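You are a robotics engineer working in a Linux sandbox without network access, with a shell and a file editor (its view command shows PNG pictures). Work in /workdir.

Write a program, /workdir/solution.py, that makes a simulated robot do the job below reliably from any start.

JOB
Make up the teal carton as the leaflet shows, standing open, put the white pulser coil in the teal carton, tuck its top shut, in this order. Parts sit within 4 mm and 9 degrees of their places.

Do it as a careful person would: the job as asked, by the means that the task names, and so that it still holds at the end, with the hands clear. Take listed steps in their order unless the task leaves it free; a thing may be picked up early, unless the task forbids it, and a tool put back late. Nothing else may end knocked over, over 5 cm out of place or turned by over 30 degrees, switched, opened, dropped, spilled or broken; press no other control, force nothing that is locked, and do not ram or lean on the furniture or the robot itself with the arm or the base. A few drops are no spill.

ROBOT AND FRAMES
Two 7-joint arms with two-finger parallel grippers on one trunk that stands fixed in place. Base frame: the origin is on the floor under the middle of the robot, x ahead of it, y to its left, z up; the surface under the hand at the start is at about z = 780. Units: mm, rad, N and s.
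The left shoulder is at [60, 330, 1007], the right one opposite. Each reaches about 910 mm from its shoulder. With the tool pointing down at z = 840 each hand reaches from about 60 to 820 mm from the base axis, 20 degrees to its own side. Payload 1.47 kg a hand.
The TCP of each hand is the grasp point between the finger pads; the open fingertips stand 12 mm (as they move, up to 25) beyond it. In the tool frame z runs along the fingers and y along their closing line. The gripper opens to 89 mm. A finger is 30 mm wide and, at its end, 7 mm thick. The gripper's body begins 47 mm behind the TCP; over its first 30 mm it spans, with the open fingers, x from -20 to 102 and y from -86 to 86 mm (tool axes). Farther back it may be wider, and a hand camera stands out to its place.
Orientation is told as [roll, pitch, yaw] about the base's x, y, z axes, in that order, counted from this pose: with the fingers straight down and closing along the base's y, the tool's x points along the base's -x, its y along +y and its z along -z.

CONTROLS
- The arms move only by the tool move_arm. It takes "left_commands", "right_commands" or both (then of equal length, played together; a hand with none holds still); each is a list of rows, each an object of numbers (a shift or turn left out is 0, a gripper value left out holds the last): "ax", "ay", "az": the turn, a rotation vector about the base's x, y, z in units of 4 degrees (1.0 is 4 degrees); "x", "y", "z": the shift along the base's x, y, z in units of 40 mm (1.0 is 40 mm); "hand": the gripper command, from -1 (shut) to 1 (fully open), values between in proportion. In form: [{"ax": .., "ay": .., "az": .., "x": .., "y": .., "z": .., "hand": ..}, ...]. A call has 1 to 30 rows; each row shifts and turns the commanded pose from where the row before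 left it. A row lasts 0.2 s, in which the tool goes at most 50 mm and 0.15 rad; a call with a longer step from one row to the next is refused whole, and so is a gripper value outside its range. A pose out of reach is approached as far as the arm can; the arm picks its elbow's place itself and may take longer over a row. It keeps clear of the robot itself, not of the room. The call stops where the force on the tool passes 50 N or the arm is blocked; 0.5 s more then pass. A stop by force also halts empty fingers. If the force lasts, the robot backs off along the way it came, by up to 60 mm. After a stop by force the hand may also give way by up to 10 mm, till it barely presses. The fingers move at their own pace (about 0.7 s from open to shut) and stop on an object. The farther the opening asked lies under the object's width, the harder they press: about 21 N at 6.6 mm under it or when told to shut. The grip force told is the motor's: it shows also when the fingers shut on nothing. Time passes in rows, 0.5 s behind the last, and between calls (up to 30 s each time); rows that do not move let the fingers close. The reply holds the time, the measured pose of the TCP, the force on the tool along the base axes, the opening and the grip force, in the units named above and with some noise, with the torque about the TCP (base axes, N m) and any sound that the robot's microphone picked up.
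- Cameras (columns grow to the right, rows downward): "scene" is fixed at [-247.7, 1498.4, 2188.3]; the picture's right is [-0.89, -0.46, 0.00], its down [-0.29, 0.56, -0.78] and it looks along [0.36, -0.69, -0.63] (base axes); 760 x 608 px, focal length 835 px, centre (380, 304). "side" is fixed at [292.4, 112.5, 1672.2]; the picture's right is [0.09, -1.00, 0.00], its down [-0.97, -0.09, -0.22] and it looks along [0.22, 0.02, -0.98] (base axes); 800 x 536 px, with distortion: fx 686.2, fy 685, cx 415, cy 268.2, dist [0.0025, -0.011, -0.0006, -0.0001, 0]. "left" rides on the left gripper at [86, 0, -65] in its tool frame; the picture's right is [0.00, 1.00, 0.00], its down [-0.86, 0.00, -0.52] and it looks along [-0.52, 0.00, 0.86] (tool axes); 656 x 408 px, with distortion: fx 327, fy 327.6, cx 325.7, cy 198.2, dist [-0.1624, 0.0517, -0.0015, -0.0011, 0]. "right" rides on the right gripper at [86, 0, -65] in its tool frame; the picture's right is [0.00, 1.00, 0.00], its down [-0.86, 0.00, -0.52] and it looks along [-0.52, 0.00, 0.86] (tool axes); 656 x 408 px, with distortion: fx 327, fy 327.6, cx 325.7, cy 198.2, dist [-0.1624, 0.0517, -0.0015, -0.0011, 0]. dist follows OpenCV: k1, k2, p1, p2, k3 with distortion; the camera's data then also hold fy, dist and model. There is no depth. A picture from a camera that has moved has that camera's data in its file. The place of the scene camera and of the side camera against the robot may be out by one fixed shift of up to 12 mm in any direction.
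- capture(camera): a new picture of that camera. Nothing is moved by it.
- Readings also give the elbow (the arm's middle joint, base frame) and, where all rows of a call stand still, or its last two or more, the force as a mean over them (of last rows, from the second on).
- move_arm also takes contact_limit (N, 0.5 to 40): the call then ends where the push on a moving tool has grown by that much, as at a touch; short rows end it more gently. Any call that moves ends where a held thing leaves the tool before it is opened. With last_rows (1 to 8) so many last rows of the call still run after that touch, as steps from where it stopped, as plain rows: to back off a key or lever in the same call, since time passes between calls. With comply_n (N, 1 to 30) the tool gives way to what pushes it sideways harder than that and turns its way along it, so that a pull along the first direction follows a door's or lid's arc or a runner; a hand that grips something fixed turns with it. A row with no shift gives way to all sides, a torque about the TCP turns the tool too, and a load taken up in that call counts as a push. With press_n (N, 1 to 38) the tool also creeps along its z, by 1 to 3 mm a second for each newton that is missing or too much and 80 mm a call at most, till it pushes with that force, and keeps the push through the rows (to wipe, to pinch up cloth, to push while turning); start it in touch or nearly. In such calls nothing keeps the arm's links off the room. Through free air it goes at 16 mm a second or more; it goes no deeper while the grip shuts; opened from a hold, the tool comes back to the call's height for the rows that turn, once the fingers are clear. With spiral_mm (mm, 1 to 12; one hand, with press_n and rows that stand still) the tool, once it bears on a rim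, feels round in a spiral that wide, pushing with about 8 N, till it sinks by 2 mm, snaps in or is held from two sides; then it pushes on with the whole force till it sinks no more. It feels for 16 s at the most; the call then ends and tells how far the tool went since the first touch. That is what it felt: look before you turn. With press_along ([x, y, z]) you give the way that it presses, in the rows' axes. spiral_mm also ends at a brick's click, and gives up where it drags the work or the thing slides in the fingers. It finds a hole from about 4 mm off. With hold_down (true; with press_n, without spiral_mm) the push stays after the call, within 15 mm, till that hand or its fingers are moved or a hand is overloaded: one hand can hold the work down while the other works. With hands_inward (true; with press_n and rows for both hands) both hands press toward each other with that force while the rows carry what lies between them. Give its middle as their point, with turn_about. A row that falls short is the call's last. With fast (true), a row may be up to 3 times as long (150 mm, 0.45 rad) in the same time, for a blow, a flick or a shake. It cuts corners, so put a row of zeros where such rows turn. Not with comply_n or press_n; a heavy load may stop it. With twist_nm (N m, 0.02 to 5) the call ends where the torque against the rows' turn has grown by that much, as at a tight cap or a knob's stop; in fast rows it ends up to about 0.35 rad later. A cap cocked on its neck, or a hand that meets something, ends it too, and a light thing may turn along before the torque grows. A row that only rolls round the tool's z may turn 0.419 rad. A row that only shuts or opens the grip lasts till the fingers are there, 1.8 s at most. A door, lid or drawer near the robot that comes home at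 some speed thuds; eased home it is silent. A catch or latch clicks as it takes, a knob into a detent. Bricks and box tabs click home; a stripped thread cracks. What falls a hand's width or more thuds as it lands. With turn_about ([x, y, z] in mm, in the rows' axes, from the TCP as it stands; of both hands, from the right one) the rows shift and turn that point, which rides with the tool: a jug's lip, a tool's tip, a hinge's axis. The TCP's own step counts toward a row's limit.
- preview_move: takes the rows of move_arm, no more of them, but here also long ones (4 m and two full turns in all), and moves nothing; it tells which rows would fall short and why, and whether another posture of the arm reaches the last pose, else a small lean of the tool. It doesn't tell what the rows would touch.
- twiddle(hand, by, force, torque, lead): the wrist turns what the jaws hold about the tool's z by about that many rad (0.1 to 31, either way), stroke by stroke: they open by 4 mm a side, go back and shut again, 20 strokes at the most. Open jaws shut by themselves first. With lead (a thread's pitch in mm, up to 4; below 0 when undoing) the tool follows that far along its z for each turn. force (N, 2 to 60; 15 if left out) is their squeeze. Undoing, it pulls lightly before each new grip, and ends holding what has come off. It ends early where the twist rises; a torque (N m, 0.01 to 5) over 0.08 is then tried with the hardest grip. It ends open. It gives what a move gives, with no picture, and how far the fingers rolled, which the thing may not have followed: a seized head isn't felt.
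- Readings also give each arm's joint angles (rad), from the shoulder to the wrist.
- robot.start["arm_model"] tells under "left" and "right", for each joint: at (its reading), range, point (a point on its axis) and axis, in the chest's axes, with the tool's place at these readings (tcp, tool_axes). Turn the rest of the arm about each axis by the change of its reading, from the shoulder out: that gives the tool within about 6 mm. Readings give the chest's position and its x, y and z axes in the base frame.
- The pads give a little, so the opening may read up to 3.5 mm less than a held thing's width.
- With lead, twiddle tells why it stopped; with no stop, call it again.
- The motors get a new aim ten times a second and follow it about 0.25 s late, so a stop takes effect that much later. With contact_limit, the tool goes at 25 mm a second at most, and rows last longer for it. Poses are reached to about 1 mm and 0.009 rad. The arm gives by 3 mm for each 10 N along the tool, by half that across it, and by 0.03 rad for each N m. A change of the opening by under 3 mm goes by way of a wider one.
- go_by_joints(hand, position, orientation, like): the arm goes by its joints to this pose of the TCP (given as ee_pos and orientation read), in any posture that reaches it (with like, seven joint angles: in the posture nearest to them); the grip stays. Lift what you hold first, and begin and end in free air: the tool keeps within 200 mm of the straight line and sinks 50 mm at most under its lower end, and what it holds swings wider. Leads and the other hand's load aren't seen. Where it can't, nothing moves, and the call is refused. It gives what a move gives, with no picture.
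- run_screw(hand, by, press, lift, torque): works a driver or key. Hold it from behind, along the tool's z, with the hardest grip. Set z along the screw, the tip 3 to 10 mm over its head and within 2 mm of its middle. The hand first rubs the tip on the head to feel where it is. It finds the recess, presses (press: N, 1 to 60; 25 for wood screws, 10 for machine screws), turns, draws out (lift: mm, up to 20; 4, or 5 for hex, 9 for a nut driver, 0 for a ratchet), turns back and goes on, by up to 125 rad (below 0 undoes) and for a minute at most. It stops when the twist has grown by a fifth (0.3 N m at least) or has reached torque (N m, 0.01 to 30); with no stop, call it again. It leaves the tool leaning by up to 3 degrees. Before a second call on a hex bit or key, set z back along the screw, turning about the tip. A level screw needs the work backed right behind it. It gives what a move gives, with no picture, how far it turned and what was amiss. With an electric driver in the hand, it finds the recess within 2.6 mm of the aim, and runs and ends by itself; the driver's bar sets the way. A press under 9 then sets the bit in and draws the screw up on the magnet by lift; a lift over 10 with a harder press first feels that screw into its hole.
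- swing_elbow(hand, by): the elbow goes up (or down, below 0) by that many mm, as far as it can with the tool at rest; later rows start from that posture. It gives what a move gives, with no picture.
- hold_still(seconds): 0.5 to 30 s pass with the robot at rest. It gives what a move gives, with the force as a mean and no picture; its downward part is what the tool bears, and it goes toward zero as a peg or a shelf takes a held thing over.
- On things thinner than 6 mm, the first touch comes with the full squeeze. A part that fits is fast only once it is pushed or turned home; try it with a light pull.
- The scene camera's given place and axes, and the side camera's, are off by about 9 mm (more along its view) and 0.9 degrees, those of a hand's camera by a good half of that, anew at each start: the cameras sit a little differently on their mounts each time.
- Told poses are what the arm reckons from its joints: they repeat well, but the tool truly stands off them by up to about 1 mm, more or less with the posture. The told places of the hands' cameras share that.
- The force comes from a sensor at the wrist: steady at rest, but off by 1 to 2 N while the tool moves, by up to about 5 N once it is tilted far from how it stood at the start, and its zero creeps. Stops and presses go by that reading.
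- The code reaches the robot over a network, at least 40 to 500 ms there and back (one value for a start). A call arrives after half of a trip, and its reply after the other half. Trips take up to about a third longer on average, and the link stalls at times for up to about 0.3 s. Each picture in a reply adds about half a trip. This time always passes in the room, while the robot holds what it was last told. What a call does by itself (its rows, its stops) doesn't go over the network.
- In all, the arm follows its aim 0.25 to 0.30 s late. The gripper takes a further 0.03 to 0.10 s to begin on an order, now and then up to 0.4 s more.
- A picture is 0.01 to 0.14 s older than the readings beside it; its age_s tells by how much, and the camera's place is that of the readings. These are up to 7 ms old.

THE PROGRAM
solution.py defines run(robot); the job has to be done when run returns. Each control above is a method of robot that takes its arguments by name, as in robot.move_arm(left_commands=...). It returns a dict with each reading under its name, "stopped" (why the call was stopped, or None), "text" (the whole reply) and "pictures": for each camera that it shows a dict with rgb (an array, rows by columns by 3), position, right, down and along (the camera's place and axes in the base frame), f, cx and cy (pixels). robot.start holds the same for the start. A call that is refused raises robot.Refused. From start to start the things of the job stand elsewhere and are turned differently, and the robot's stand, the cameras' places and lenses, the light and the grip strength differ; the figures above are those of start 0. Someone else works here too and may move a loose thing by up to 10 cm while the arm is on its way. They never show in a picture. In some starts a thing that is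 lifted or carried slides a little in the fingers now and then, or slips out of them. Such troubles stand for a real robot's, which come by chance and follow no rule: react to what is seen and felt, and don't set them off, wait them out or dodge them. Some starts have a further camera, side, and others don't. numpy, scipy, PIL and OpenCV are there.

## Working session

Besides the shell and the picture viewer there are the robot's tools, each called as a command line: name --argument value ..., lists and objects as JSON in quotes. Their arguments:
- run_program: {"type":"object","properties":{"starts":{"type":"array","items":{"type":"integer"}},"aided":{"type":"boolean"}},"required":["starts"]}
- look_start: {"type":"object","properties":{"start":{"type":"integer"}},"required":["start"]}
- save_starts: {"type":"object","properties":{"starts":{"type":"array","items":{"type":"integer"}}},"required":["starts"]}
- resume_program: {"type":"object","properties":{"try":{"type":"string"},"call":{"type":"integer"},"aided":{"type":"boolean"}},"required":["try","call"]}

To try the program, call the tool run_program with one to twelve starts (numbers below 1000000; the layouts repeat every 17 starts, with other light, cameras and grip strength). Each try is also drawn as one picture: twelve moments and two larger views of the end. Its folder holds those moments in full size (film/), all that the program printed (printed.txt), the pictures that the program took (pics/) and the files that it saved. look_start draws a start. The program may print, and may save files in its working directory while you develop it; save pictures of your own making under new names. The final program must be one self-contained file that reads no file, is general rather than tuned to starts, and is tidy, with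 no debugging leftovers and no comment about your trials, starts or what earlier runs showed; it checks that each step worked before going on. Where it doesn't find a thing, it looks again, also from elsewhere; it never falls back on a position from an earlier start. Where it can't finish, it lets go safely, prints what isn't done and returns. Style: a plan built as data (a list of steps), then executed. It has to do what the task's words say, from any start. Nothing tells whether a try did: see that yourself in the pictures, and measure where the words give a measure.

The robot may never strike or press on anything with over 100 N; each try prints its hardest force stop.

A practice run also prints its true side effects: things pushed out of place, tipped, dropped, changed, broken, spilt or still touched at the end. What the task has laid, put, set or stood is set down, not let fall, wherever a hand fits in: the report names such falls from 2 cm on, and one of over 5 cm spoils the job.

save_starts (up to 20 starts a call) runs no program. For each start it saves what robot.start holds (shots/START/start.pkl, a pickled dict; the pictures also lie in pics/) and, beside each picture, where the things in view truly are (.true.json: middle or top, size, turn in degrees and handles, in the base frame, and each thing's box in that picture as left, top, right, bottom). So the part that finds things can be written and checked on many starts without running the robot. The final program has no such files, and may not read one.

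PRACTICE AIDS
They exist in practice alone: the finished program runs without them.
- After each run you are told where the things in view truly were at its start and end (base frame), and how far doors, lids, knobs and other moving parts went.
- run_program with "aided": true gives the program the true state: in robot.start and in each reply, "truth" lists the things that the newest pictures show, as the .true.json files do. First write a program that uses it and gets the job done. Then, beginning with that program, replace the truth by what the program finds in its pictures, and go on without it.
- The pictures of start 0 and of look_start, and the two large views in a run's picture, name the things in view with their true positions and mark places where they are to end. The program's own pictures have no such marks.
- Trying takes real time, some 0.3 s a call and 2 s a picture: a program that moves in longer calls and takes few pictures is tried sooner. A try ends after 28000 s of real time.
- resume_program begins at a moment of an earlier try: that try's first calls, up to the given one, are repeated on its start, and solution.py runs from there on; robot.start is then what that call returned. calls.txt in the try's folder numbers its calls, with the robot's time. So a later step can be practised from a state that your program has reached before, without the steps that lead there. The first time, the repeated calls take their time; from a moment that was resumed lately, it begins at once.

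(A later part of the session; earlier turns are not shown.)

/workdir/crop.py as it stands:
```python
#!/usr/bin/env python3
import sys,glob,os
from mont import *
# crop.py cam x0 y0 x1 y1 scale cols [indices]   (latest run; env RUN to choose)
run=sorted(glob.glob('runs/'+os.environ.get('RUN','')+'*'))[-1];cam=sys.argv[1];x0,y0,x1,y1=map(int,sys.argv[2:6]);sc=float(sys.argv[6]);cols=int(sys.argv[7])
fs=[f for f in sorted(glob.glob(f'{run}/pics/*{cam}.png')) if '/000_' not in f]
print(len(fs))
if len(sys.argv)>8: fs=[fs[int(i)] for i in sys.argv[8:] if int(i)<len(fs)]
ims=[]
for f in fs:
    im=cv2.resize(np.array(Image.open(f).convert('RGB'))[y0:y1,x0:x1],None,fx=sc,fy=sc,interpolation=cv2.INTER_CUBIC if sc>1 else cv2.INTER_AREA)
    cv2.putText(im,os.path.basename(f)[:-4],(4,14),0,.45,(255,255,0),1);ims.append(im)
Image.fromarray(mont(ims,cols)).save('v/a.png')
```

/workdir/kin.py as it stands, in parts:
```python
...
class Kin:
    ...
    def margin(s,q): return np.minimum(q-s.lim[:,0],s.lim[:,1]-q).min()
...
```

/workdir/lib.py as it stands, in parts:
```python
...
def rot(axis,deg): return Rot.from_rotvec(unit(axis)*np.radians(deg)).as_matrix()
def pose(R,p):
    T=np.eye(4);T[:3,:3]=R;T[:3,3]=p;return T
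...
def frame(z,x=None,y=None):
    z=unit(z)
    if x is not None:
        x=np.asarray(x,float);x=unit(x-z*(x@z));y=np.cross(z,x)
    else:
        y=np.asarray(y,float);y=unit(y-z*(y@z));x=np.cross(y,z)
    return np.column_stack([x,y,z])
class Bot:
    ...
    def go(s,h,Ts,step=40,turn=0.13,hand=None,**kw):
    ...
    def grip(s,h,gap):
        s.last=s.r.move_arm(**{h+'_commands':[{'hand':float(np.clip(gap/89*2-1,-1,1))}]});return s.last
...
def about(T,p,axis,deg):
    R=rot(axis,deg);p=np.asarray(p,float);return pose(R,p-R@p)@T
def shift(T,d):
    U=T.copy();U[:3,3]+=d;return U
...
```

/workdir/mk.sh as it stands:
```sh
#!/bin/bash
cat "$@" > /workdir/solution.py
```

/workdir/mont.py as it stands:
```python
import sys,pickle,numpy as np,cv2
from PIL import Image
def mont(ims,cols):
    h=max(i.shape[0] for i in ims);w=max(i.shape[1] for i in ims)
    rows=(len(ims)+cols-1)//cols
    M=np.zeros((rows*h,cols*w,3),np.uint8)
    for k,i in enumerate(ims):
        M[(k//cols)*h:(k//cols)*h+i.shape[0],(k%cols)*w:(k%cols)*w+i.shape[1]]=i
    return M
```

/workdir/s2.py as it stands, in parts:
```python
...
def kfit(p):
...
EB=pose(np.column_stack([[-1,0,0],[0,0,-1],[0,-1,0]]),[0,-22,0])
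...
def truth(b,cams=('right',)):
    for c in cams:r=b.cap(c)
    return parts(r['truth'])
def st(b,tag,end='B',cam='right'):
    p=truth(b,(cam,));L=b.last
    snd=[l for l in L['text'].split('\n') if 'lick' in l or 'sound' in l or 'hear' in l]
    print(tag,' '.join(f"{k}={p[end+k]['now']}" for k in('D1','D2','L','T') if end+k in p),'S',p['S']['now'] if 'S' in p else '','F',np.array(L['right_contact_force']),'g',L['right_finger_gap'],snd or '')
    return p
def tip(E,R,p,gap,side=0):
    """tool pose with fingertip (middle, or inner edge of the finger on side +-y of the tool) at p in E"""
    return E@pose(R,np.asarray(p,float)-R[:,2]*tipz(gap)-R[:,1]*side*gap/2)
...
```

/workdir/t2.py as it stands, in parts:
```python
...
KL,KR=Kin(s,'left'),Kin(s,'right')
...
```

View /workdir/v/a.png

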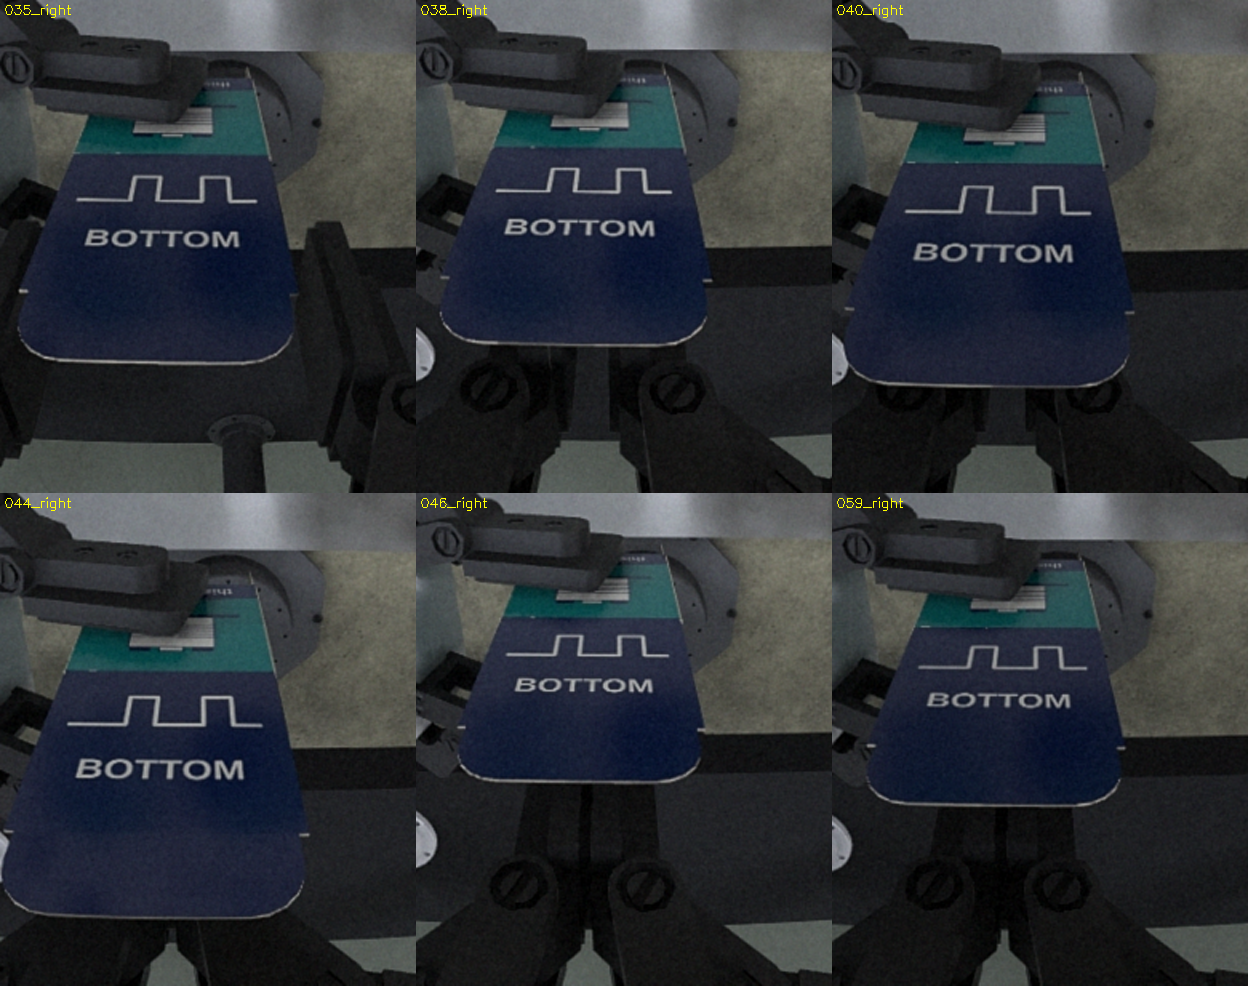

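```bash
cd /workdir
cat >> s2.py <<'E'
def RV(tau): return frame([-np.sin(np.radians(tau)),0,-np.cos(np.radians(tau))],x=[0,1,0])
def d2(a): return np.array([np.sin(np.radians(a)),0,np.cos(np.radians(a))])
HG=np.array([-22,0,.5])
E
cat > exp.py <<'E'
def run(robot):
    b=Bot(robot);h='right'
    K=kfit(truth(b));E=K@EB
    g=14
    b.go(h,tip(E,RV(0),[-22,0,75],g),hand=g/44.5-1)
    b.go(h,tip(E,RV(0),HG+47*d2(0),g),step=10);g=3;b.grip(h,g);st(b,'in')
    for th,tau in((-10,15),(-20,30),(-30,45),(-40,55),(-48,60),(-55,62)):
        b.go(h,tip(E,RV(tau),HG+43*d2(th)+4*d2(tau),g),step=5);st(b,(th,tau))
        if np.linalg.norm(b.last['right_contact_force'])>4:break
    b.go(h,tip(E,RV(tau),HG+43*d2(th)+4*d2(tau),g),hand=20/44.5-1);st(b,'open')
    b.go(h,tip(E,RV(tau),HG+43*d2(th)+40*d2(tau-20),g),step=10);st(b,'out')
    print(b.last['right_joint angles'])
E
./mk.sh lib.py s1.py s2.py exp.py
```

```text
(no output)
```

resume_program --try "runs/011_start9" --call 22 --aided true

```text
start 9: the program ran to its end; ended at 72 s after 21 calls; force stops 0; side effects: teal carton is still touched; teal carton  back is still touched; picture: runs/013_start9/film.png
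truly, at the start (base frame, mm): white pulser coil middle [530.0, 56.0, 790.0], turned 94.0 degrees; teal carton top [571.0, 212.0, 819.0], turned 171.0 degrees; back box flap middle [565.0, -194.0, 915.0], turned to -18.0 degrees (shut 90.0, open -18.0); top tuck middle [542.0, 311.0, 802.0], turned to 0.0 degrees (shut 90.0, open 0.0); top lid middle [538.0, 283.0, 802.0], turned to 0.0 degrees (shut 90.0, open 0.0); carton panel middle [531.0, 239.0, 802.0], turned to 6.0 degrees (shut 0.0, open 90.0); side panel middle [531.0, 239.0, 799.0], turned to 6.0 degrees (shut 0.0, open 90.0); top far-side dust flap middle [578.0, 265.0, 800.0], turned to 0.0 degrees (shut 90.0, open 0.0); carton panel middle [574.0, 233.0, 800.0], turned to 6.0 degrees (shut 0.0, open 90.0); bottom label-side dust flap middle [524.0, 208.0, 799.0], turned to -0.0 degrees (shut 90.0, open 0.0); left box flap middle [456.0, -280.0, 912.0], turned to -18.0 degrees (shut 90.0, open -18.0); sealed carton middle [495.0, -233.0, 850.0], turned 0.0 degrees; blank rest middle [555.0, 236.0, 789.0], turned -99.0 degrees; sealed carton middle [542.0, -233.0, 850.0], turned 0.0 degrees; bottom far-side dust flap middle [570.0, 200.0, 799.0], turned to 0.0 degrees (shut 90.0, open 0.0); bottom lid middle [567.0, 189.0, 796.0], turned to -0.0 degrees (shut 90.0, open 0.0)
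truly, at the end (base frame, mm): teal carton middle [492.0, 59.0, 999.0], turned -90.0 degrees; white pulser coil middle [530.0, 56.0, 790.0], turned 94.0 degrees; teal carton top [470.0, 60.0, 1020.0], turned -90.0 degrees; carton panel middle [469.0, 82.0, 999.0], turned to 89.0 degrees (shut 0.0, open 90.0); top far-side dust flap middle [468.0, 82.0, 967.0], turned to 0.0 degrees (shut 90.0, open 0.0); carton panel middle [447.0, 59.0, 1000.0], turned to 89.0 degrees (shut 0.0, open 90.0); side panel middle [469.0, 37.0, 999.0], turned to 89.0 degrees (shut 0.0, open 90.0); bottom far-side dust flap middle [471.0, 82.0, 1032.0], turned to 0.0 degrees (shut 90.0, open 0.0); top lid middle [448.0, 59.0, 955.0], turned to 5.2 degrees (shut 90.0, open 0.0); top label-side dust flap middle [470.0, 37.0, 967.0], turned to -0.0 degrees (shut 90.0, open 0.0); bottom tuck middle [514.0, 59.0, 1054.0], turned to 130.0 degrees (shut 90.0, open 0.0); bottom lid middle [507.0, 59.0, 1038.0], turned to -42.3 degrees (shut 90.0, open 0.0); bottom label-side dust flap middle [469.0, 37.0, 1032.0], turned to -0.0 degrees (shut 90.0, open 0.0); top tuck middle [451.0, 59.0, 928.0], turned to 0.0 degrees (shut 90.0, open 0.0); blank rest middle [555.0, 236.0, 789.0], turned -99.0 degrees; carton leaflet middle [744.0, 62.0, 913.0], turned -92.0 degrees
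truly, parts that move: back box flap turns from 90 (shut) to -18 (open) degrees: -18 at the start, -18 to -18 on the way, -18 at the end; top tuck turns from 90 (shut) to 0 (open) degrees: 0 at the start, 0 to 0 on the way, 0 at the end; top lid turns from 90 (shut) to 0 (open) degrees: 0 at the start, 0 to 5.2 on the way, 5.2 at the end; carton panel turns from 0 (shut) to 90 (open) degrees: 6 at the start, 6 to 6 on the way, 6 at the end; side panel turns from 0 (shut) to 90 (open) degrees: 6 at the start, 6 to 89 on the way, 89 at the end; top far-side dust flap turns from 90 (shut) to 0 (open) degrees: 0 at the start, 0 to 0 on the way, 0 at the end; carton panel turns from 0 (shut) to 90 (open) degrees: 6 at the start, 6 to 6 on the way, 6 at the end; bottom label-side dust flap turns from 90 (shut) to 0 (open) degrees: -0 at the start, -0 to -0 on the way, -0 at the end
in D1=0.0 D2=-0.0 L=-0.4 T=-0.0 S 88.6 F [ 0.1 -0.1  0. ] g 3.3 
(-10, 15) D1=0.0 D2=-0.0 L=-5.2 T=4.4 S 88.6 F [0.8 0.  0.4] g 3.3 
(-20, 30) D1=0.0 D2=-0.0 L=-16.7 T=36.5 S 88.6 F [ 1.  -0.1  0.2] g 3.3 
(-30, 45) D1=0.0 D2=-0.0 L=-25.7 T=57.2 S 88.7 F [ 1.2 -0.2 -0.2] g 3.3 
(-40, 55) D1=0.0 D2=-0.0 L=-50.7 T=130.0 S 89.0 F [ 1.5 -0.5  0.1] g 3.3 ['heard: thud']
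(-48, 60) D1=0.0 D2=-0.0 L=-61.1 T=130.0 S 89.0 F [ 1.6 -0.5  0. ] g 3.3 
(-55, 62) D1=0.0 D2=-0.0 L=-69.5 T=130.0 S 89.0 F [ 1.5 -0.8  0.2] g 3.3 
open D1=0.0 D2=-0.0 L=-62.3 T=130.0 S 89.0 F [ 1.4 -0.8  0.1] g 20.1 
out D1=0.0 D2=-0.0 L=-42.3 T=130.0 S 89.0 F [ 1.5 -1.1 -0.1] g 20.1 
[2.492, 0.75, -1.789, 2.203, -0.213, 0.344, 2.691]
```

```bash
cd /workdir; ./crop.py right 170 80 490 408 1.25 3 1 3 4 5 6 -1; cat runs/013*/calls.txt | tail -22
```

```text
10
22 51.8 s go_by_joints
23 52.0 s capture
24 53.4 s move_arm
25 54.8 s move_arm
26 56.0 s move_arm
27 56.2 s capture
28 57.8 s move_arm
29 58.0 s capture
30 59.5 s move_arm
31 59.8 s capture
32 61.3 s move_arm
33 61.5 s capture
34 64.7 s move_arm
35 65.0 s capture
36 66.3 s move_arm
37 66.5 s capture
38 67.8 s move_arm
39 68.0 s capture
40 69.3 s move_arm
41 69.6 s capture
42 71.3 s move_arm
43 71.6 s capture
```

View /workdir/v/a.png

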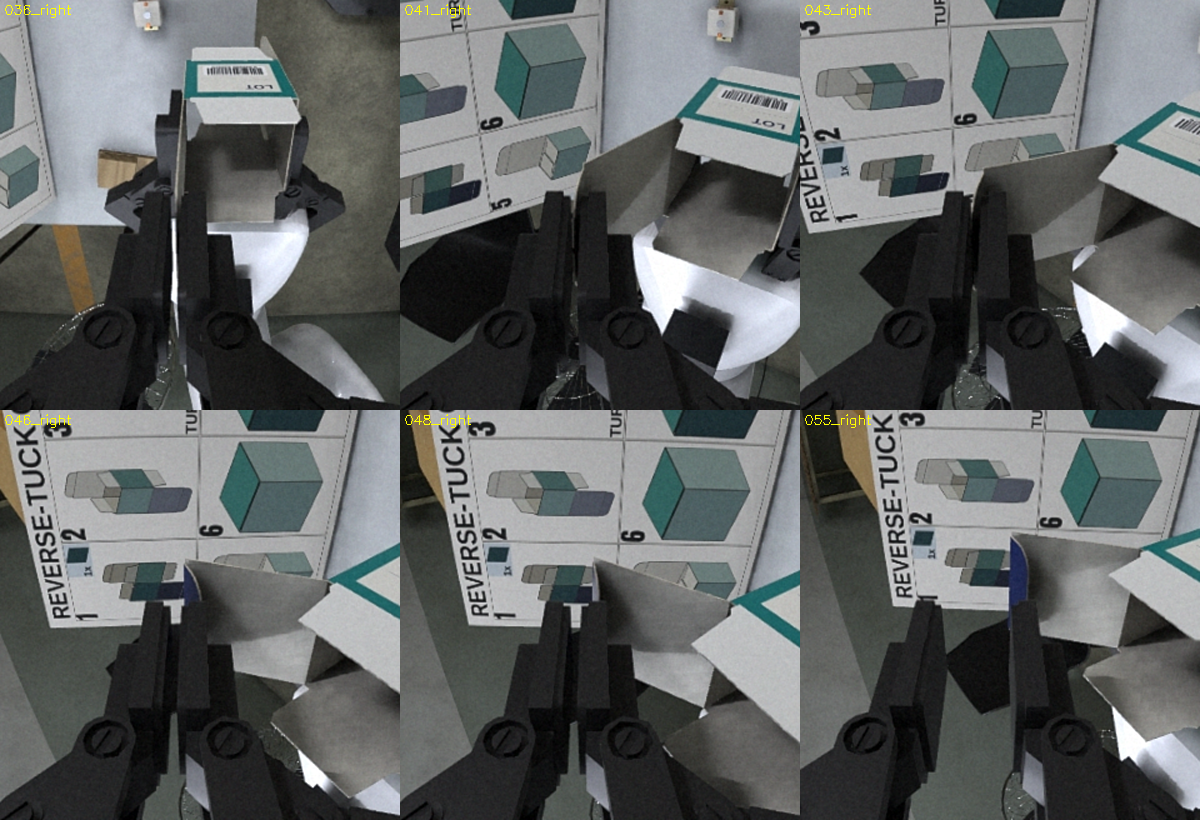

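```bash
cd /workdir
cat > t3.py <<'E'
from t2 import *
exec(open('s2.py').read()); np.set_printoptions(precision=2)
def seq(E):
    return [tip(E,frame([0,0,-1],x=[-1,0,0]),[4,0,0],8),tip(E,RV(0),[-22,0,70],8),tip(E,RV(0),[-22,0,48],8),tip(E,RV(40),[-59,0,13],8),tip(E,RV(20),[-50,0,40],8),tip(E,RV(30),[14,0,8],8)]
def ev(K,q,Ts):
    T0=K.fk(q)[0];q=np.array(q,float);Q=[]
    for T in Ts:
        w=Rot.from_matrix(T[:3,:3]@T0[:3,:3].T).as_rotvec();d=T[:3,3]-T0[:3,3];n=int(max(np.linalg.norm(w)/.15,np.linalg.norm(d)/40))+1
        for i in range(1,n+1):
            q,e=K.ik(pose(Rot.from_rotvec(w*i/n).as_matrix()@T0[:3,:3],T0[:3,3]+d*i/n),q);Q.append(q)
        T0=T
    Q=np.array(Q);return min(K.margin(q) for q in Q),np.abs(Q[:,5]).min(),Q[:,6].max()
if __name__=='__main__':
  for c in((470,60,1022),(470,0,950),(500,60,824),(500,-40,824)):
    for yaw in(0,15,30):
        E=pose(rot([0,0,1],180+yaw),c);Ts=seq(E);o=[]
        for q1 in(.8,.4,0,-.4):
            q,e=KR.ik(Ts[0],[q1,.5,.8-q1,1.5,0,1,.7],qn=np.array([q1,.5,.8-q1,1.5,0,1,.7]));o.append('elbz%d m%.2f s%.2f j%.2f'%(KR.fk(q)[1][3,2],*ev(KR,q,Ts)))
        print(c,yaw,' | '.join(o))
E
python3 t3.py
```

```text
(470, 60, 1022) 0 elbz1271 m0.22 s0.79 j2.83 | elbz1270 m0.20 s0.81 j2.86 | elbz1265 m0.18 s0.83 j2.88 | elbz1256 m0.16 s0.84 j2.90
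(470, 60, 1022) 15 elbz1272 m0.51 s0.58 j2.54 | elbz1270 m0.50 s0.59 j2.56 | elbz1264 m0.48 s0.60 j2.57 | elbz1255 m0.47 s0.61 j2.59
(470, 60, 1022) 30 elbz1272 m0.95 s0.41 j2.11 | elbz1270 m0.93 s0.41 j2.12 | elbz1264 m0.92 s0.41 j2.14 | elbz1253 m0.91 s0.42 j2.15
(470, 0, 950) 0 elbz1286 m0.08 s0.58 j2.97 | elbz1286 m0.08 s0.59 j2.98 | elbz1283 m0.07 s0.59 j2.99 | elbz1276 m0.06 s0.60 j2.99
(470, 0, 950) 15 elbz1286 m0.38 s0.35 j2.67 | elbz1286 m0.38 s0.35 j2.67 | elbz1283 m0.38 s0.35 j2.67 | elbz1274 m0.38 s0.35 j2.67
(470, 0, 950) 30 elbz1287 m0.74 s0.16 j2.13 | elbz1286 m0.73 s0.16 j2.12 | elbz1283 m0.73 s0.16 j2.11 | elbz1272 m0.74 s0.16 j2.10
(500, 60, 824) 0 elbz1237 m0.15 s0.22 j2.90 | elbz1235 m0.00 s0.27 j3.05 | elbz1227 m0.00 s0.27 j3.05 | elbz1213 m0.00 s0.27 j3.05
(500, 60, 824) 15 elbz1238 m0.45 s0.01 j2.61 | elbz1234 m0.08 s0.09 j2.97 | elbz1225 m0.00 s0.13 j3.05 | elbz1211 m0.00 s0.13 j3.05
(500, 60, 824) 30 elbz1238 m0.85 s0.07 j2.05 | elbz1234 m0.66 s0.12 j2.39 | elbz1223 m0.25 s0.06 j2.81 | elbz1208 m0.04 s0.05 j3.01
(500, -40, 824) 0 elbz1268 m0.00 s0.06 j3.05 | elbz1267 m0.00 s0.06 j3.05 | elbz1261 m0.00 s0.06 j3.05 | elbz1250 m0.00 s0.17 j3.05
(500, -40, 824) 15 elbz1268 m0.33 s0.07 j2.73 | elbz1267 m0.00 s0.10 j3.05 | elbz1260 m0.00 s0.18 j3.05 | elbz1247 m0.00 s0.24 j3.05
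(500, -40, 824) 30 elbz1268 m0.61 s0.01 j1.74 | elbz1266 m0.65 s0.00 j2.14 | elbz1259 m0.53 s0.01 j2.53 | elbz1244 m0.00 s0.09 j3.05
```

```bash
cd /workdir
cat >> s2.py <<'E'
def dust(b,E,h='right',hold=3):
    Rd=frame([0,0,-1],x=[-1,0,0])
    b.go(h,tip(E,Rd,[3,0,80],58),hand=58/44.5-1)
    b.go(h,tip(E,Rd,[3,0,9],58),step=15)
    b.grip(h,8)
    b.go(h,[tip(E,Rd,[3,0,2],8),tip(E,Rd,[3,0,-3],8)],step=4);st(b,'pressed')
    b.r.hold_still(seconds=hold)
    b.go(h,tip(E,Rd,[3,0,75],8),step=15);st(b,'up')
def prefold(b,E,h='right',dbg=True):
    g=6.5
    b.go(h,tip(E,RV(0),[-22,0,75],16),hand=16/44.5-1)
    b.go(h,tip(E,RV(0),HG+45*d2(0),g),step=10);b.grip(h,g)
    for th,tau,s,t in((-12,8,6,2),(-25,15,6,2),(-38,22,6,2),(-50,27,5,2),(-60,30,3.2,2),(-72,33,1,4),(-84,36,-1.5,7.5)):
        R=RV(tau);b.go(h,tip(E,R,HG+43*d2(th)-s*R[:,1]-t*R[:,2],g,-1),step=5)
        if dbg:st(b,(th,tau))
        if np.linalg.norm(b.last['right_contact_force'])>5:break
    b.r.hold_still(seconds=2)
    T=b.cmd[h];b.go(h,shift(T,-T[:3,2]*50),step=8);st(b,'out')
E
cat > exp.py <<'E'
def run(robot):
    b=Bot(robot);h='right'
    b.go('left',about(b.cmd['left'],[470,60,1000],[0,0,1],15))
    K=kfit(truth(b));E=K@EB
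    dust(b,E,hold=20);prefold(b,E)
    b.r.hold_still(seconds=10);st(b,'10s')
    print(b.last['right_joint angles'])
E
./mk.sh lib.py s1.py s2.py exp.py
```

```text
(no output)
```

resume_program --try "runs/011_start9" --call 22 --aided true

```text
start 9: the program ran to its end; ended at 119 s after 32 calls; force stops 0; side effects: teal carton is still touched; teal carton  back is still touched; teal carton  lid is still touched; picture: runs/014_start9/film.png
truly, at the start (base frame, mm): white pulser coil middle [530.0, 56.0, 790.0], turned 94.0 degrees; teal carton top [571.0, 212.0, 819.0], turned 171.0 degrees; back box flap middle [565.0, -194.0, 915.0], turned to -18.0 degrees (shut 90.0, open -18.0); top tuck middle [542.0, 311.0, 802.0], turned to 0.0 degrees (shut 90.0, open 0.0); top lid middle [538.0, 283.0, 802.0], turned to 0.0 degrees (shut 90.0, open 0.0); carton panel middle [531.0, 239.0, 802.0], turned to 6.0 degrees (shut 0.0, open 90.0); side panel middle [531.0, 239.0, 799.0], turned to 6.0 degrees (shut 0.0, open 90.0); top far-side dust flap middle [578.0, 265.0, 800.0], turned to 0.0 degrees (shut 90.0, open 0.0); carton panel middle [574.0, 233.0, 800.0], turned to 6.0 degrees (shut 0.0, open 90.0); bottom label-side dust flap middle [524.0, 208.0, 799.0], turned to -0.0 degrees (shut 90.0, open 0.0); left box flap middle [456.0, -280.0, 912.0], turned to -18.0 degrees (shut 90.0, open -18.0); sealed carton middle [495.0, -233.0, 850.0], turned 0.0 degrees; blank rest middle [555.0, 236.0, 789.0], turned -99.0 degrees; sealed carton middle [542.0, -233.0, 850.0], turned 0.0 degrees; bottom far-side dust flap middle [570.0, 200.0, 799.0], turned to 0.0 degrees (shut 90.0, open 0.0); bottom lid middle [567.0, 189.0, 796.0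], turned to -0.0 degrees (shut 90.0, open 0.0)
truly, at the end (base frame, mm): teal carton middle [491.0, 65.0, 999.0], turned -75.0 degrees; white pulser coil middle [530.0, 56.0, 790.0], turned 94.0 degrees; teal carton top [470.0, 59.0, 1020.0], turned -75.0 degrees; carton panel middle [464.0, 81.0, 1000.0], turned to 88.9 degrees (shut 0.0, open 90.0); top far-side dust flap middle [462.0, 80.0, 967.0], turned to 0.0 degrees (shut 90.0, open 0.0); carton panel middle [448.0, 53.0, 1000.0], turned to 88.9 degrees (shut 0.0, open 90.0); bottom far-side dust flap middle [468.0, 72.0, 1027.0], turned to 57.5 degrees (shut 90.0, open 0.0); side panel middle [475.0, 37.0, 1000.0], turned to 88.9 degrees (shut 0.0, open 90.0); bottom label-side dust flap middle [471.0, 48.0, 1020.0], turned to 99.0 degrees (shut 90.0, open 0.0); top lid middle [448.0, 53.0, 955.0], turned to 0.9 degrees (shut 90.0, open 0.0); top label-side dust flap middle [476.0, 37.0, 967.0], turned to -0.0 degrees (shut 90.0, open 0.0); bottom tuck middle [518.0, 72.0, 1050.0], turned to 130.0 degrees (shut 90.0, open 0.0); bottom lid middle [508.0, 70.0, 1035.0], turned to -52.1 degrees (shut 90.0, open 0.0); top tuck middle [448.0, 53.0, 928.0], turned to 0.1 degrees (shut 90.0, open 0.0); blank rest middle [555.0, 236.0, 789.0], turned -99.0 degrees; back box flap middle [565.0, -194.0, 915.0], turned to -18.0 degrees (shut 90.0, open -18.0)
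truly, parts that move: back box flap turns from 90 (shut) to -18 (open) degrees: -18 at the start, -18 to -18 on the way, -18 at the end; top tuck turns from 90 (shut) to 0 (open) degrees: 0 at the start, 0 to 0.1 on the way, 0.1 at the end; top lid turns from 90 (shut) to 0 (open) degrees: 0 at the start, 0 to 0.9 on the way, 0.9 at the end; carton panel turns from 0 (shut) to 90 (open) degrees: 6 at the start, 6 to 6 on the way, 6 at the end; side panel turns from 0 (shut) to 90 (open) degrees: 6 at the start, 6 to 88.9 on the way, 88.9 at the end; top far-side dust flap turns from 90 (shut) to 0 (open) degrees: 0 at the start, 0 to 0 on the way, 0 at the end; carton panel turns from 0 (shut) to 90 (open) degrees: 6 at the start, 6 to 6 on the way, 6 at the end; bottom label-side dust flap turns from 90 (shut) to 0 (open) degrees: -0 at the start, -0 to 99 on the way, 99 at the end
pressed D1=98.7 D2=99.0 L=-0.4 T=-0.0 S 88.7 F [0.2 0.  0.1] g 8.9 ['heard: thud, thud']
up D1=59.0 D2=99.0 L=-0.4 T=-0.0 S 88.8 F [ 0.  -0.1  0. ] g 8.9 ['heard: thud']
(-12, 8) D1=58.6 D2=99.0 L=-11.4 T=-0.0 S 88.8 F [ 0.4  0.  -0.3] g 5.6 
(-25, 15) D1=58.6 D2=99.0 L=-23.0 T=4.4 S 88.8 F [ 0.7 -0.1 -0.1] g 5.6 
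(-38, 22) D1=58.5 D2=99.0 L=-36.1 T=25.2 S 88.8 F [1. 0. 0.] g 5.6 
(-50, 27) D1=58.4 D2=99.0 L=-46.0 T=46.3 S 88.8 F [1.1 0.1 0. ] g 5.6 
(-60, 30) D1=58.3 D2=99.0 L=-55.7 T=70.0 S 88.8 F [1.  0.2 0.1] g 5.6 
(-72, 33) D1=58.3 D2=99.0 L=-66.8 T=95.1 S 88.9 F [ 1.3 -0.1  0. ] g 5.6 ['heard: thud']
(-84, 36) D1=58.2 D2=99.0 L=-81.0 T=130.0 S 88.9 F [1.3 0.1 0.1] g 5.6 
out D1=58.0 D2=99.0 L=-52.7 T=130.0 S 88.9 F [ 1.4  0.  -0.1] g 5.6 
10s D1=57.5 D2=99.0 L=-52.1 T=130.0 S 88.9 F [ 1.4  0.  -0.1] g 5.6 
[0.92, -0.044, -0.079, 1.946, -0.483, 0.761, 2.421]
```

```bash
cd /workdir; ./crop.py right 170 80 490 408 1.25 3 3 7 8 9 10 11
```

```text
12
```

View /workdir/v/a.png

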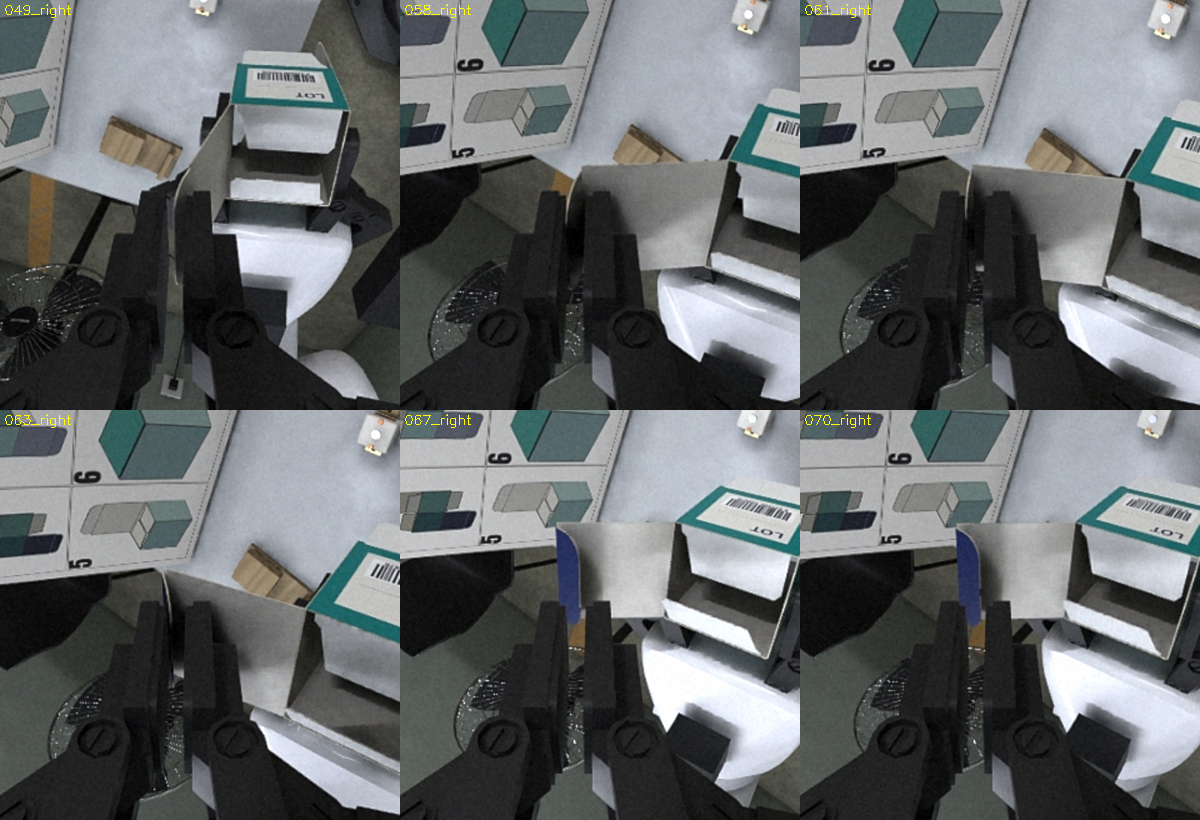

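```bash
cd /workdir; sed -n 8,34p runs/014*/calls.txt | tr '\n' ';'; cat > exp.py <<'E'
def run(robot):
    b=Bot(robot);h='right';g=6.5
    K=kfit(truth(b));E=K@EB
    for th,tau,s,t in((-60,30,3.2,2),(-66,31.5,2,3),(-72,33,1,4),(-75,34,.5,5),(-78,35,0,6),(-81,35.5,-.7,6.7)):
        R=RV(tau);b.go(h,tip(E,R,HG+43*d2(th)-s*R[:,1]-t*R[:,2],g,-1),step=5);st(b,(th,tau))
        b.grip(h,26);st(b,'   open');b.grip(h,g)
E
./mk.sh lib.py s1.py s2.py exp.py
```

```text
8 17.9 s move_arm;9 23.7 s move_arm;10 25.4 s hold_still;11 27.0 s move_arm;12 28.7 s move_arm;13 30.5 s move_arm;14 31.7 s move_arm;15 34.5 s hold_still;16 36.0 s move_arm;17 38.0 s move_arm;18 39.6 s move_arm;19 39.8 s capture;20 40.2 s capture;21 44.1 s move_arm;22 51.8 s go_by_joints;23 53.2 s move_arm;24 53.4 s capture;25 57.4 s move_arm;26 59.2 s move_arm;27 60.6 s move_arm;28 62.0 s move_arm;29 62.2 s capture;30 83.1 s hold_still;31 85.1 s move_arm;32 85.3 s capture;33 88.9 s move_arm;34 90.2 s move_arm;
```

```bash
cd /workdir; sed -n 35,60p runs/014*/calls.txt | tr '\n' ';'
```

```text
35 91.5 s move_arm;36 92.6 s move_arm;37 92.9 s capture;38 94.2 s move_arm;39 94.4 s capture;40 95.8 s move_arm;41 96.0 s capture;42 97.3 s move_arm;43 97.5 s capture;44 98.9 s move_arm;45 99.1 s capture;46 100.5 s move_arm;47 100.7 s capture;48 102.0 s move_arm;49 102.2 s capture;50 105.1 s hold_still;51 107.3 s move_arm;52 107.5 s capture;53 118.3 s hold_still;54 118.6 s capture;
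```

resume_program --try "runs/014_start9" --call 42 --aided true

```text
start 9: the program ran to its end; ended at 123 s after 31 calls; force stops 0; side effects: teal carton is still touched; teal carton  back is still touched; teal carton  base lid is still touched; teal carton  lid is still touched; picture: runs/015_start9/film.png
truly, at the start (base frame, mm): white pulser coil middle [530.0, 56.0, 790.0], turned 94.0 degrees; teal carton top [571.0, 212.0, 819.0], turned 171.0 degrees; back box flap middle [565.0, -194.0, 915.0], turned to -18.0 degrees (shut 90.0, open -18.0); top tuck middle [542.0, 311.0, 802.0], turned to 0.0 degrees (shut 90.0, open 0.0); top lid middle [538.0, 283.0, 802.0], turned to 0.0 degrees (shut 90.0, open 0.0); carton panel middle [531.0, 239.0, 802.0], turned to 6.0 degrees (shut 0.0, open 90.0); side panel middle [531.0, 239.0, 799.0], turned to 6.0 degrees (shut 0.0, open 90.0); top far-side dust flap middle [578.0, 265.0, 800.0], turned to 0.0 degrees (shut 90.0, open 0.0); carton panel middle [574.0, 233.0, 800.0], turned to 6.0 degrees (shut 0.0, open 90.0); bottom label-side dust flap middle [524.0, 208.0, 799.0], turned to -0.0 degrees (shut 90.0, open 0.0); left box flap middle [456.0, -280.0, 912.0], turned to -18.0 degrees (shut 90.0, open -18.0); sealed carton middle [495.0, -233.0, 850.0], turned 0.0 degrees; blank rest middle [555.0, 236.0, 789.0], turned -99.0 degrees; sealed carton middle [542.0, -233.0, 850.0], turned 0.0 degrees; bottom far-side dust flap middle [570.0, 200.0, 799.0], turned to 0.0 degrees (shut 90.0, open 0.0); bottom lid middle [567.0, 189.0, 796.0], turned to -0.0 degrees (shut 90.0, open 0.0)
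truly, at the end (base frame, mm): teal carton middle [491.0, 65.0, 999.0], turned -75.0 degrees; white pulser coil middle [530.0, 56.0, 790.0], turned 94.0 degrees; teal carton top [470.0, 59.0, 1020.0], turned -75.0 degrees; carton panel middle [464.0, 80.0, 1000.0], turned to 88.9 degrees (shut 0.0, open 90.0); top far-side dust flap middle [462.0, 80.0, 967.0], turned to 0.0 degrees (shut 90.0, open 0.0); bottom tuck middle [527.0, 74.0, 1034.0], turned to 128.4 degrees (shut 90.0, open 0.0); bottom lid middle [512.0, 70.0, 1025.0], turned to -79.6 degrees (shut 90.0, open 0.0); carton panel middle [448.0, 53.0, 1000.0], turned to 88.9 degrees (shut 0.0, open 90.0); bottom far-side dust flap middle [468.0, 72.0, 1027.0], turned to 57.3 degrees (shut 90.0, open 0.0); side panel middle [475.0, 37.0, 1000.0], turned to 88.9 degrees (shut 0.0, open 90.0); bottom label-side dust flap middle [471.0, 48.0, 1020.0], turned to 99.0 degrees (shut 90.0, open 0.0); top lid middle [448.0, 52.0, 956.0], turned to 1.1 degrees (shut 90.0, open 0.0); top label-side dust flap middle [476.0, 37.0, 967.0], turned to -0.0 degrees (shut 90.0, open 0.0); top tuck middle [448.0, 52.0, 928.0], turned to 0.1 degrees (shut 90.0, open 0.0); blank rest middle [555.0, 236.0, 789.0], turned -99.0 degrees; carton leaflet middle [744.0, 62.0, 913.0], turned -92.0 degrees
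truly, parts that move: back box flap turns from 90 (shut) to -18 (open) degrees: -18 at the start, -18 to -18 on the way, -18 at the end; top tuck turns from 90 (shut) to 0 (open) degrees: 0 at the start, 0 to 0.1 on the way, 0.1 at the end; top lid turns from 90 (shut) to 0 (open) degrees: 0 at the start, 0 to 1.1 on the way, 1.1 at the end; carton panel turns from 0 (shut) to 90 (open) degrees: 6 at the start, 6 to 6 on the way, 6 at the end; side panel turns from 0 (shut) to 90 (open) degrees: 6 at the start, 6 to 88.9 on the way, 88.9 at the end; top far-side dust flap turns from 90 (shut) to 0 (open) degrees: 0 at the start, 0 to 0 on the way, 0 at the end; carton panel turns from 0 (shut) to 90 (open) degrees: 6 at the start, 6 to 6 on the way, 6 at the end; bottom label-side dust flap turns from 90 (shut) to 0 (open) degrees: -0 at the start, -0 to 99 on the way, 99 at the end
(-60, 30) D1=58.3 D2=99.0 L=-56.9 T=76.2 S 88.8 F [1.  0.  0.1] g 5.6 
   open D1=58.3 D2=99.0 L=-56.3 T=76.2 S 88.9 F [1.1 0.1 0.1] g 25.7 
(-66, 31.5) D1=58.1 D2=99.0 L=-62.9 T=90.4 S 88.9 F [1.1 0.2 0.2] g 5.6 ['heard: thud']
   open D1=58.1 D2=99.0 L=-65.1 T=90.4 S 88.9 F [1.2 0.1 0.2] g 25.7 
(-72, 33) D1=58.0 D2=99.0 L=-69.6 T=98.2 S 88.9 F [1.3 0.1 0. ] g 7.3 
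   open D1=57.9 D2=99.0 L=-75.3 T=98.2 S 88.9 F [1.3 0.  0.1] g 26.1 
(-75, 34) D1=57.8 D2=99.0 L=-72.3 T=108.1 S 88.9 F [ 1.3  0.  -0.1] g 6.3 
   open D1=57.7 D2=99.0 L=-80.6 T=108.2 S 88.9 F [ 1.1  0.  -0.1] g 26.4 
(-78, 35) D1=57.6 D2=99.0 L=-76.4 T=111.5 S 88.9 F [1.3 0.1 0. ] g 6.9 
   open D1=57.6 D2=99.0 L=-86.0 T=111.5 S 88.9 F [1.3 0.  0.1] g 25.7 
(-81, 35.5) D1=57.5 D2=99.0 L=-79.2 T=128.4 S 88.9 F [1.3 0.2 0. ] g 5.6 
   open D1=57.4 D2=99.0 L=-91.0 T=128.4 S 88.9 F [ 1.2  0.2 -0.1] g 25.7
```

```bash
cd /workdir; sed -n 43,75p runs/015*/calls.txt | tr '\n' ';'
cat >> s2.py <<'E'
def sweep(b,E,h='right'):
    R=RV(8);g=40
    b.go(h,tip(E,R,[-66,0,60],g,-1),hand=g/44.5-1)
    b.go(h,[tip(E,R,p,g,-1) for p in([-66,0,20],[-45,0,24],[-15,0,27],[0,0,22],[5,0,15])],step=8);st(b,'swept')
def press(b,E,h='right'):
    R=RV(8);g=40
    for z in(12,10.5,9,8,7,5.5,4,2,0.5):
        b.go(h,tip(E,R,[6,0,z],g,-1),step=2);st(b,z)
        if np.linalg.norm(b.last['right_contact_force'])>6:break
    b.go(h,tip(E,R,[6,0,40],g,-1),step=10);st(b,'up')
E
cat > exp.py <<'E'
def run(robot):
    b=Bot(robot);h='right'
    K=kfit(truth(b));E=K@EB
    T=b.cmd[h];b.go(h,shift(T,-T[:3,2]*50),step=8);st(b,'out')
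    sweep(b,E);press(b,E)
E
./mk.sh lib.py s1.py s2.py exp.py
```

```text
43 97.5 s capture;44 98.9 s move_arm;45 99.1 s capture;46 100.5 s move_arm;47 100.7 s capture;48 102.2 s move_arm;49 103.2 s move_arm;50 103.4 s capture;51 104.7 s move_arm;52 105.0 s capture;53 106.3 s move_arm;54 107.3 s move_arm;55 107.5 s capture;56 108.8 s move_arm;57 109.1 s capture;58 110.4 s move_arm;59 111.4 s move_arm;60 111.6 s capture;61 112.9 s move_arm;62 113.2 s capture;63 114.7 s move_arm;64 115.7 s move_arm;65 115.9 s capture;66 117.2 s move_arm;67 117.5 s capture;68 119.0 s move_arm;69 120.0 s move_arm;70 120.3 s capture;71 121.6 s move_arm;72 121.8 s capture;73 123.2 s move_arm;
```

resume_program --try "runs/015_start9" --call 57 --aided true

```text
start 9: the program ran to its end; ended at 133 s after 26 calls; force stops 0; side effects: teal carton is still touched; teal carton  back is still touched; teal carton  lid is still touched; picture: runs/016_start9/film.png
truly, at the start (base frame, mm): white pulser coil middle [530.0, 56.0, 790.0], turned 94.0 degrees; teal carton top [571.0, 212.0, 819.0], turned 171.0 degrees; back box flap middle [565.0, -194.0, 915.0], turned to -18.0 degrees (shut 90.0, open -18.0); top tuck middle [542.0, 311.0, 802.0], turned to 0.0 degrees (shut 90.0, open 0.0); top lid middle [538.0, 283.0, 802.0], turned to 0.0 degrees (shut 90.0, open 0.0); carton panel middle [531.0, 239.0, 802.0], turned to 6.0 degrees (shut 0.0, open 90.0); side panel middle [531.0, 239.0, 799.0], turned to 6.0 degrees (shut 0.0, open 90.0); top far-side dust flap middle [578.0, 265.0, 800.0], turned to 0.0 degrees (shut 90.0, open 0.0); carton panel middle [574.0, 233.0, 800.0], turned to 6.0 degrees (shut 0.0, open 90.0); bottom label-side dust flap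 middle [524.0, 208.0, 799.0], turned to -0.0 degrees (shut 90.0, open 0.0); left box flap middle [456.0, -280.0, 912.0], turned to -18.0 degrees (shut 90.0, open -18.0); sealed carton middle [495.0, -233.0, 850.0], turned 0.0 degrees; blank rest middle [555.0, 236.0, 789.0], turned -99.0 degrees; sealed carton middle [542.0, -233.0, 850.0], turned 0.0 degrees; bottom far-side dust flap middle [570.0, 200.0, 799.0], turned to 0.0 degrees (shut 90.0, open 0.0); bottom lid middle [567.0, 189.0, 796.0], turned to -0.0 degrees (shut 90.0, open 0.0)
truly, at the end (base frame, mm): teal carton middle [492.0, 62.0, 999.0], turned -75.0 degrees; white pulser coil middle [530.0, 56.0, 790.0], turned 94.0 degrees; teal carton top [471.0, 56.0, 1020.0], turned -75.0 degrees; carton panel middle [464.0, 79.0, 999.0], turned to 94.3 degrees (shut 0.0, open 90.0); top far-side dust flap middle [462.0, 79.0, 967.0], turned to -0.5 degrees (shut 90.0, open 0.0); carton panel middle [448.0, 53.0, 1000.0], turned to 94.2 degrees (shut 0.0, open 90.0); bottom far-side dust flap middle [468.0, 68.0, 1023.0], turned to 79.3 degrees (shut 90.0, open 0.0); bottom tuck middle [457.0, 52.0, 1043.0], turned to 98.1 degrees (shut 90.0, open 0.0); top lid middle [450.0, 54.0, 955.0], turned to 8.5 degrees (shut 90.0, open 0.0); side panel middle [476.0, 36.0, 999.0], turned to 94.3 degrees (shut 0.0, open 90.0); bottom label-side dust flap middle [473.0, 47.0, 1019.0], turned to 99.0 degrees (shut 90.0, open 0.0); top label-side dust flap middle [476.0, 36.0, 967.0], turned to -0.0 degrees (shut 90.0, open 0.0); bottom lid middle [476.0, 57.0, 1036.0], turned to 50.9 degrees (shut 90.0, open 0.0); top tuck middle [454.0, 55.0, 928.0], turned to 0.0 degrees (shut 90.0, open 0.0); blank rest middle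 [555.0, 236.0, 789.0], turned -99.0 degrees; back box flap middle [565.0, -194.0, 915.0], turned to -18.0 degrees (shut 90.0, open -18.0)
truly, parts that move: back box flap turns from 90 (shut) to -18 (open) degrees: -18 at the start, -18 to -18 on the way, -18 at the end; top tuck turns from 90 (shut) to 0 (open) degrees: 0 at the start, 0 to 0.1 on the way, 0 at the end; top lid turns from 90 (shut) to 0 (open) degrees: 0 at the start, 0 to 9.6 on the way, 8.5 at the end; carton panel turns from 0 (shut) to 90 (open) degrees: 6 at the start, 6 to 6 on the way, 6 at the end; side panel turns from 0 (shut) to 90 (open) degrees: 6 at the start, 6 to 94.3 on the way, 94.3 at the end; top far-side dust flap turns from 90 (shut) to 0 (open) degrees: 0 at the start, -0.5 to 0 on the way, -0.5 at the end; carton panel turns from 0 (shut) to 90 (open) degrees: 6 at the start, 6 to 6 on the way, 6 at the end; bottom label-side dust flap turns from 90 (shut) to 0 (open) degrees: -0 at the start, -0 to 99 on the way, 99 at the end
out D1=57.8 D2=99.0 L=-46.9 T=98.3 S 88.9 F [ 1.3 -0.1 -0.3] g 26.1 
swept D1=82.5 D2=99.0 L=60.8 T=98.3 S 94.3 F [ 0.5  0.  -0.2] g 39.9 
12 D1=84.2 D2=99.0 L=67.5 T=98.3 S 94.3 F [ 0.5  0.2 -0.1] g 39.9 
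10.5 D1=84.7 D2=99.0 L=69.4 T=98.3 S 94.3 F [ 0.5  0.1 -0.1] g 39.9 
9 D1=85.6 D2=99.0 L=73.4 T=98.3 S 94.3 F [0.4 0.1 0. ] g 39.9 
8 D1=86.1 D2=99.0 L=75.2 T=98.3 S 94.3 F [0.5 0.1 0. ] g 39.9 
7 D1=86.5 D2=99.0 L=77.3 T=98.3 S 94.3 F [ 0.3  0.2 -0.1] g 39.9 
5.5 D1=87.0 D2=99.0 L=79.4 T=98.3 S 94.3 F [ 0.6  0.2 -0.2] g 39.9 
4 D1=87.4 D2=99.0 L=80.9 T=98.2 S 94.2 F [0.1 0.2 1.3] g 39.9 
2 D1=87.4 D2=99.0 L=81.2 T=98.2 S 94.1 F [0.  0.2 2.8] g 40.3 
0.5 D1=87.5 D2=99.0 L=81.4 T=98.1 S 94.0 F [0.  0.  3.8] g 40.3 
up D1=79.3 D2=99.0 L=51.0 T=98.1 S 94.3 F [ 0.4  0.  -0.3] g 39.9
```

```bash
cd /workdir; sed -n 57,64p runs/016*/calls.txt | tr '\n' ';'; cat > exp.py <<'E'
def run(robot):
    b=Bot(robot);h='right'
    K=kfit(truth(b));E=K@EB
    R=RV(8);g=40
    b.go(h,[tip(E,R,p,g,-1) for p in([-66,0,20],[-45,0,24],[-24,0,27])],step=8);st(b,'start')
    for th in(4,8,12,16,20,24,28,33,40,50):
        b.go(h,tip(E,R,HG+28*d2(th),g,-1),step=1);st(b,th)
E
./mk.sh lib.py s1.py s2.py exp.py
```

```text
57 109.1 s capture;58 109.4 s capture;59 111.8 s move_arm;60 112.0 s capture;61 113.8 s move_arm;62 117.9 s move_arm;63 118.1 s capture;64 119.4 s move_arm;
```

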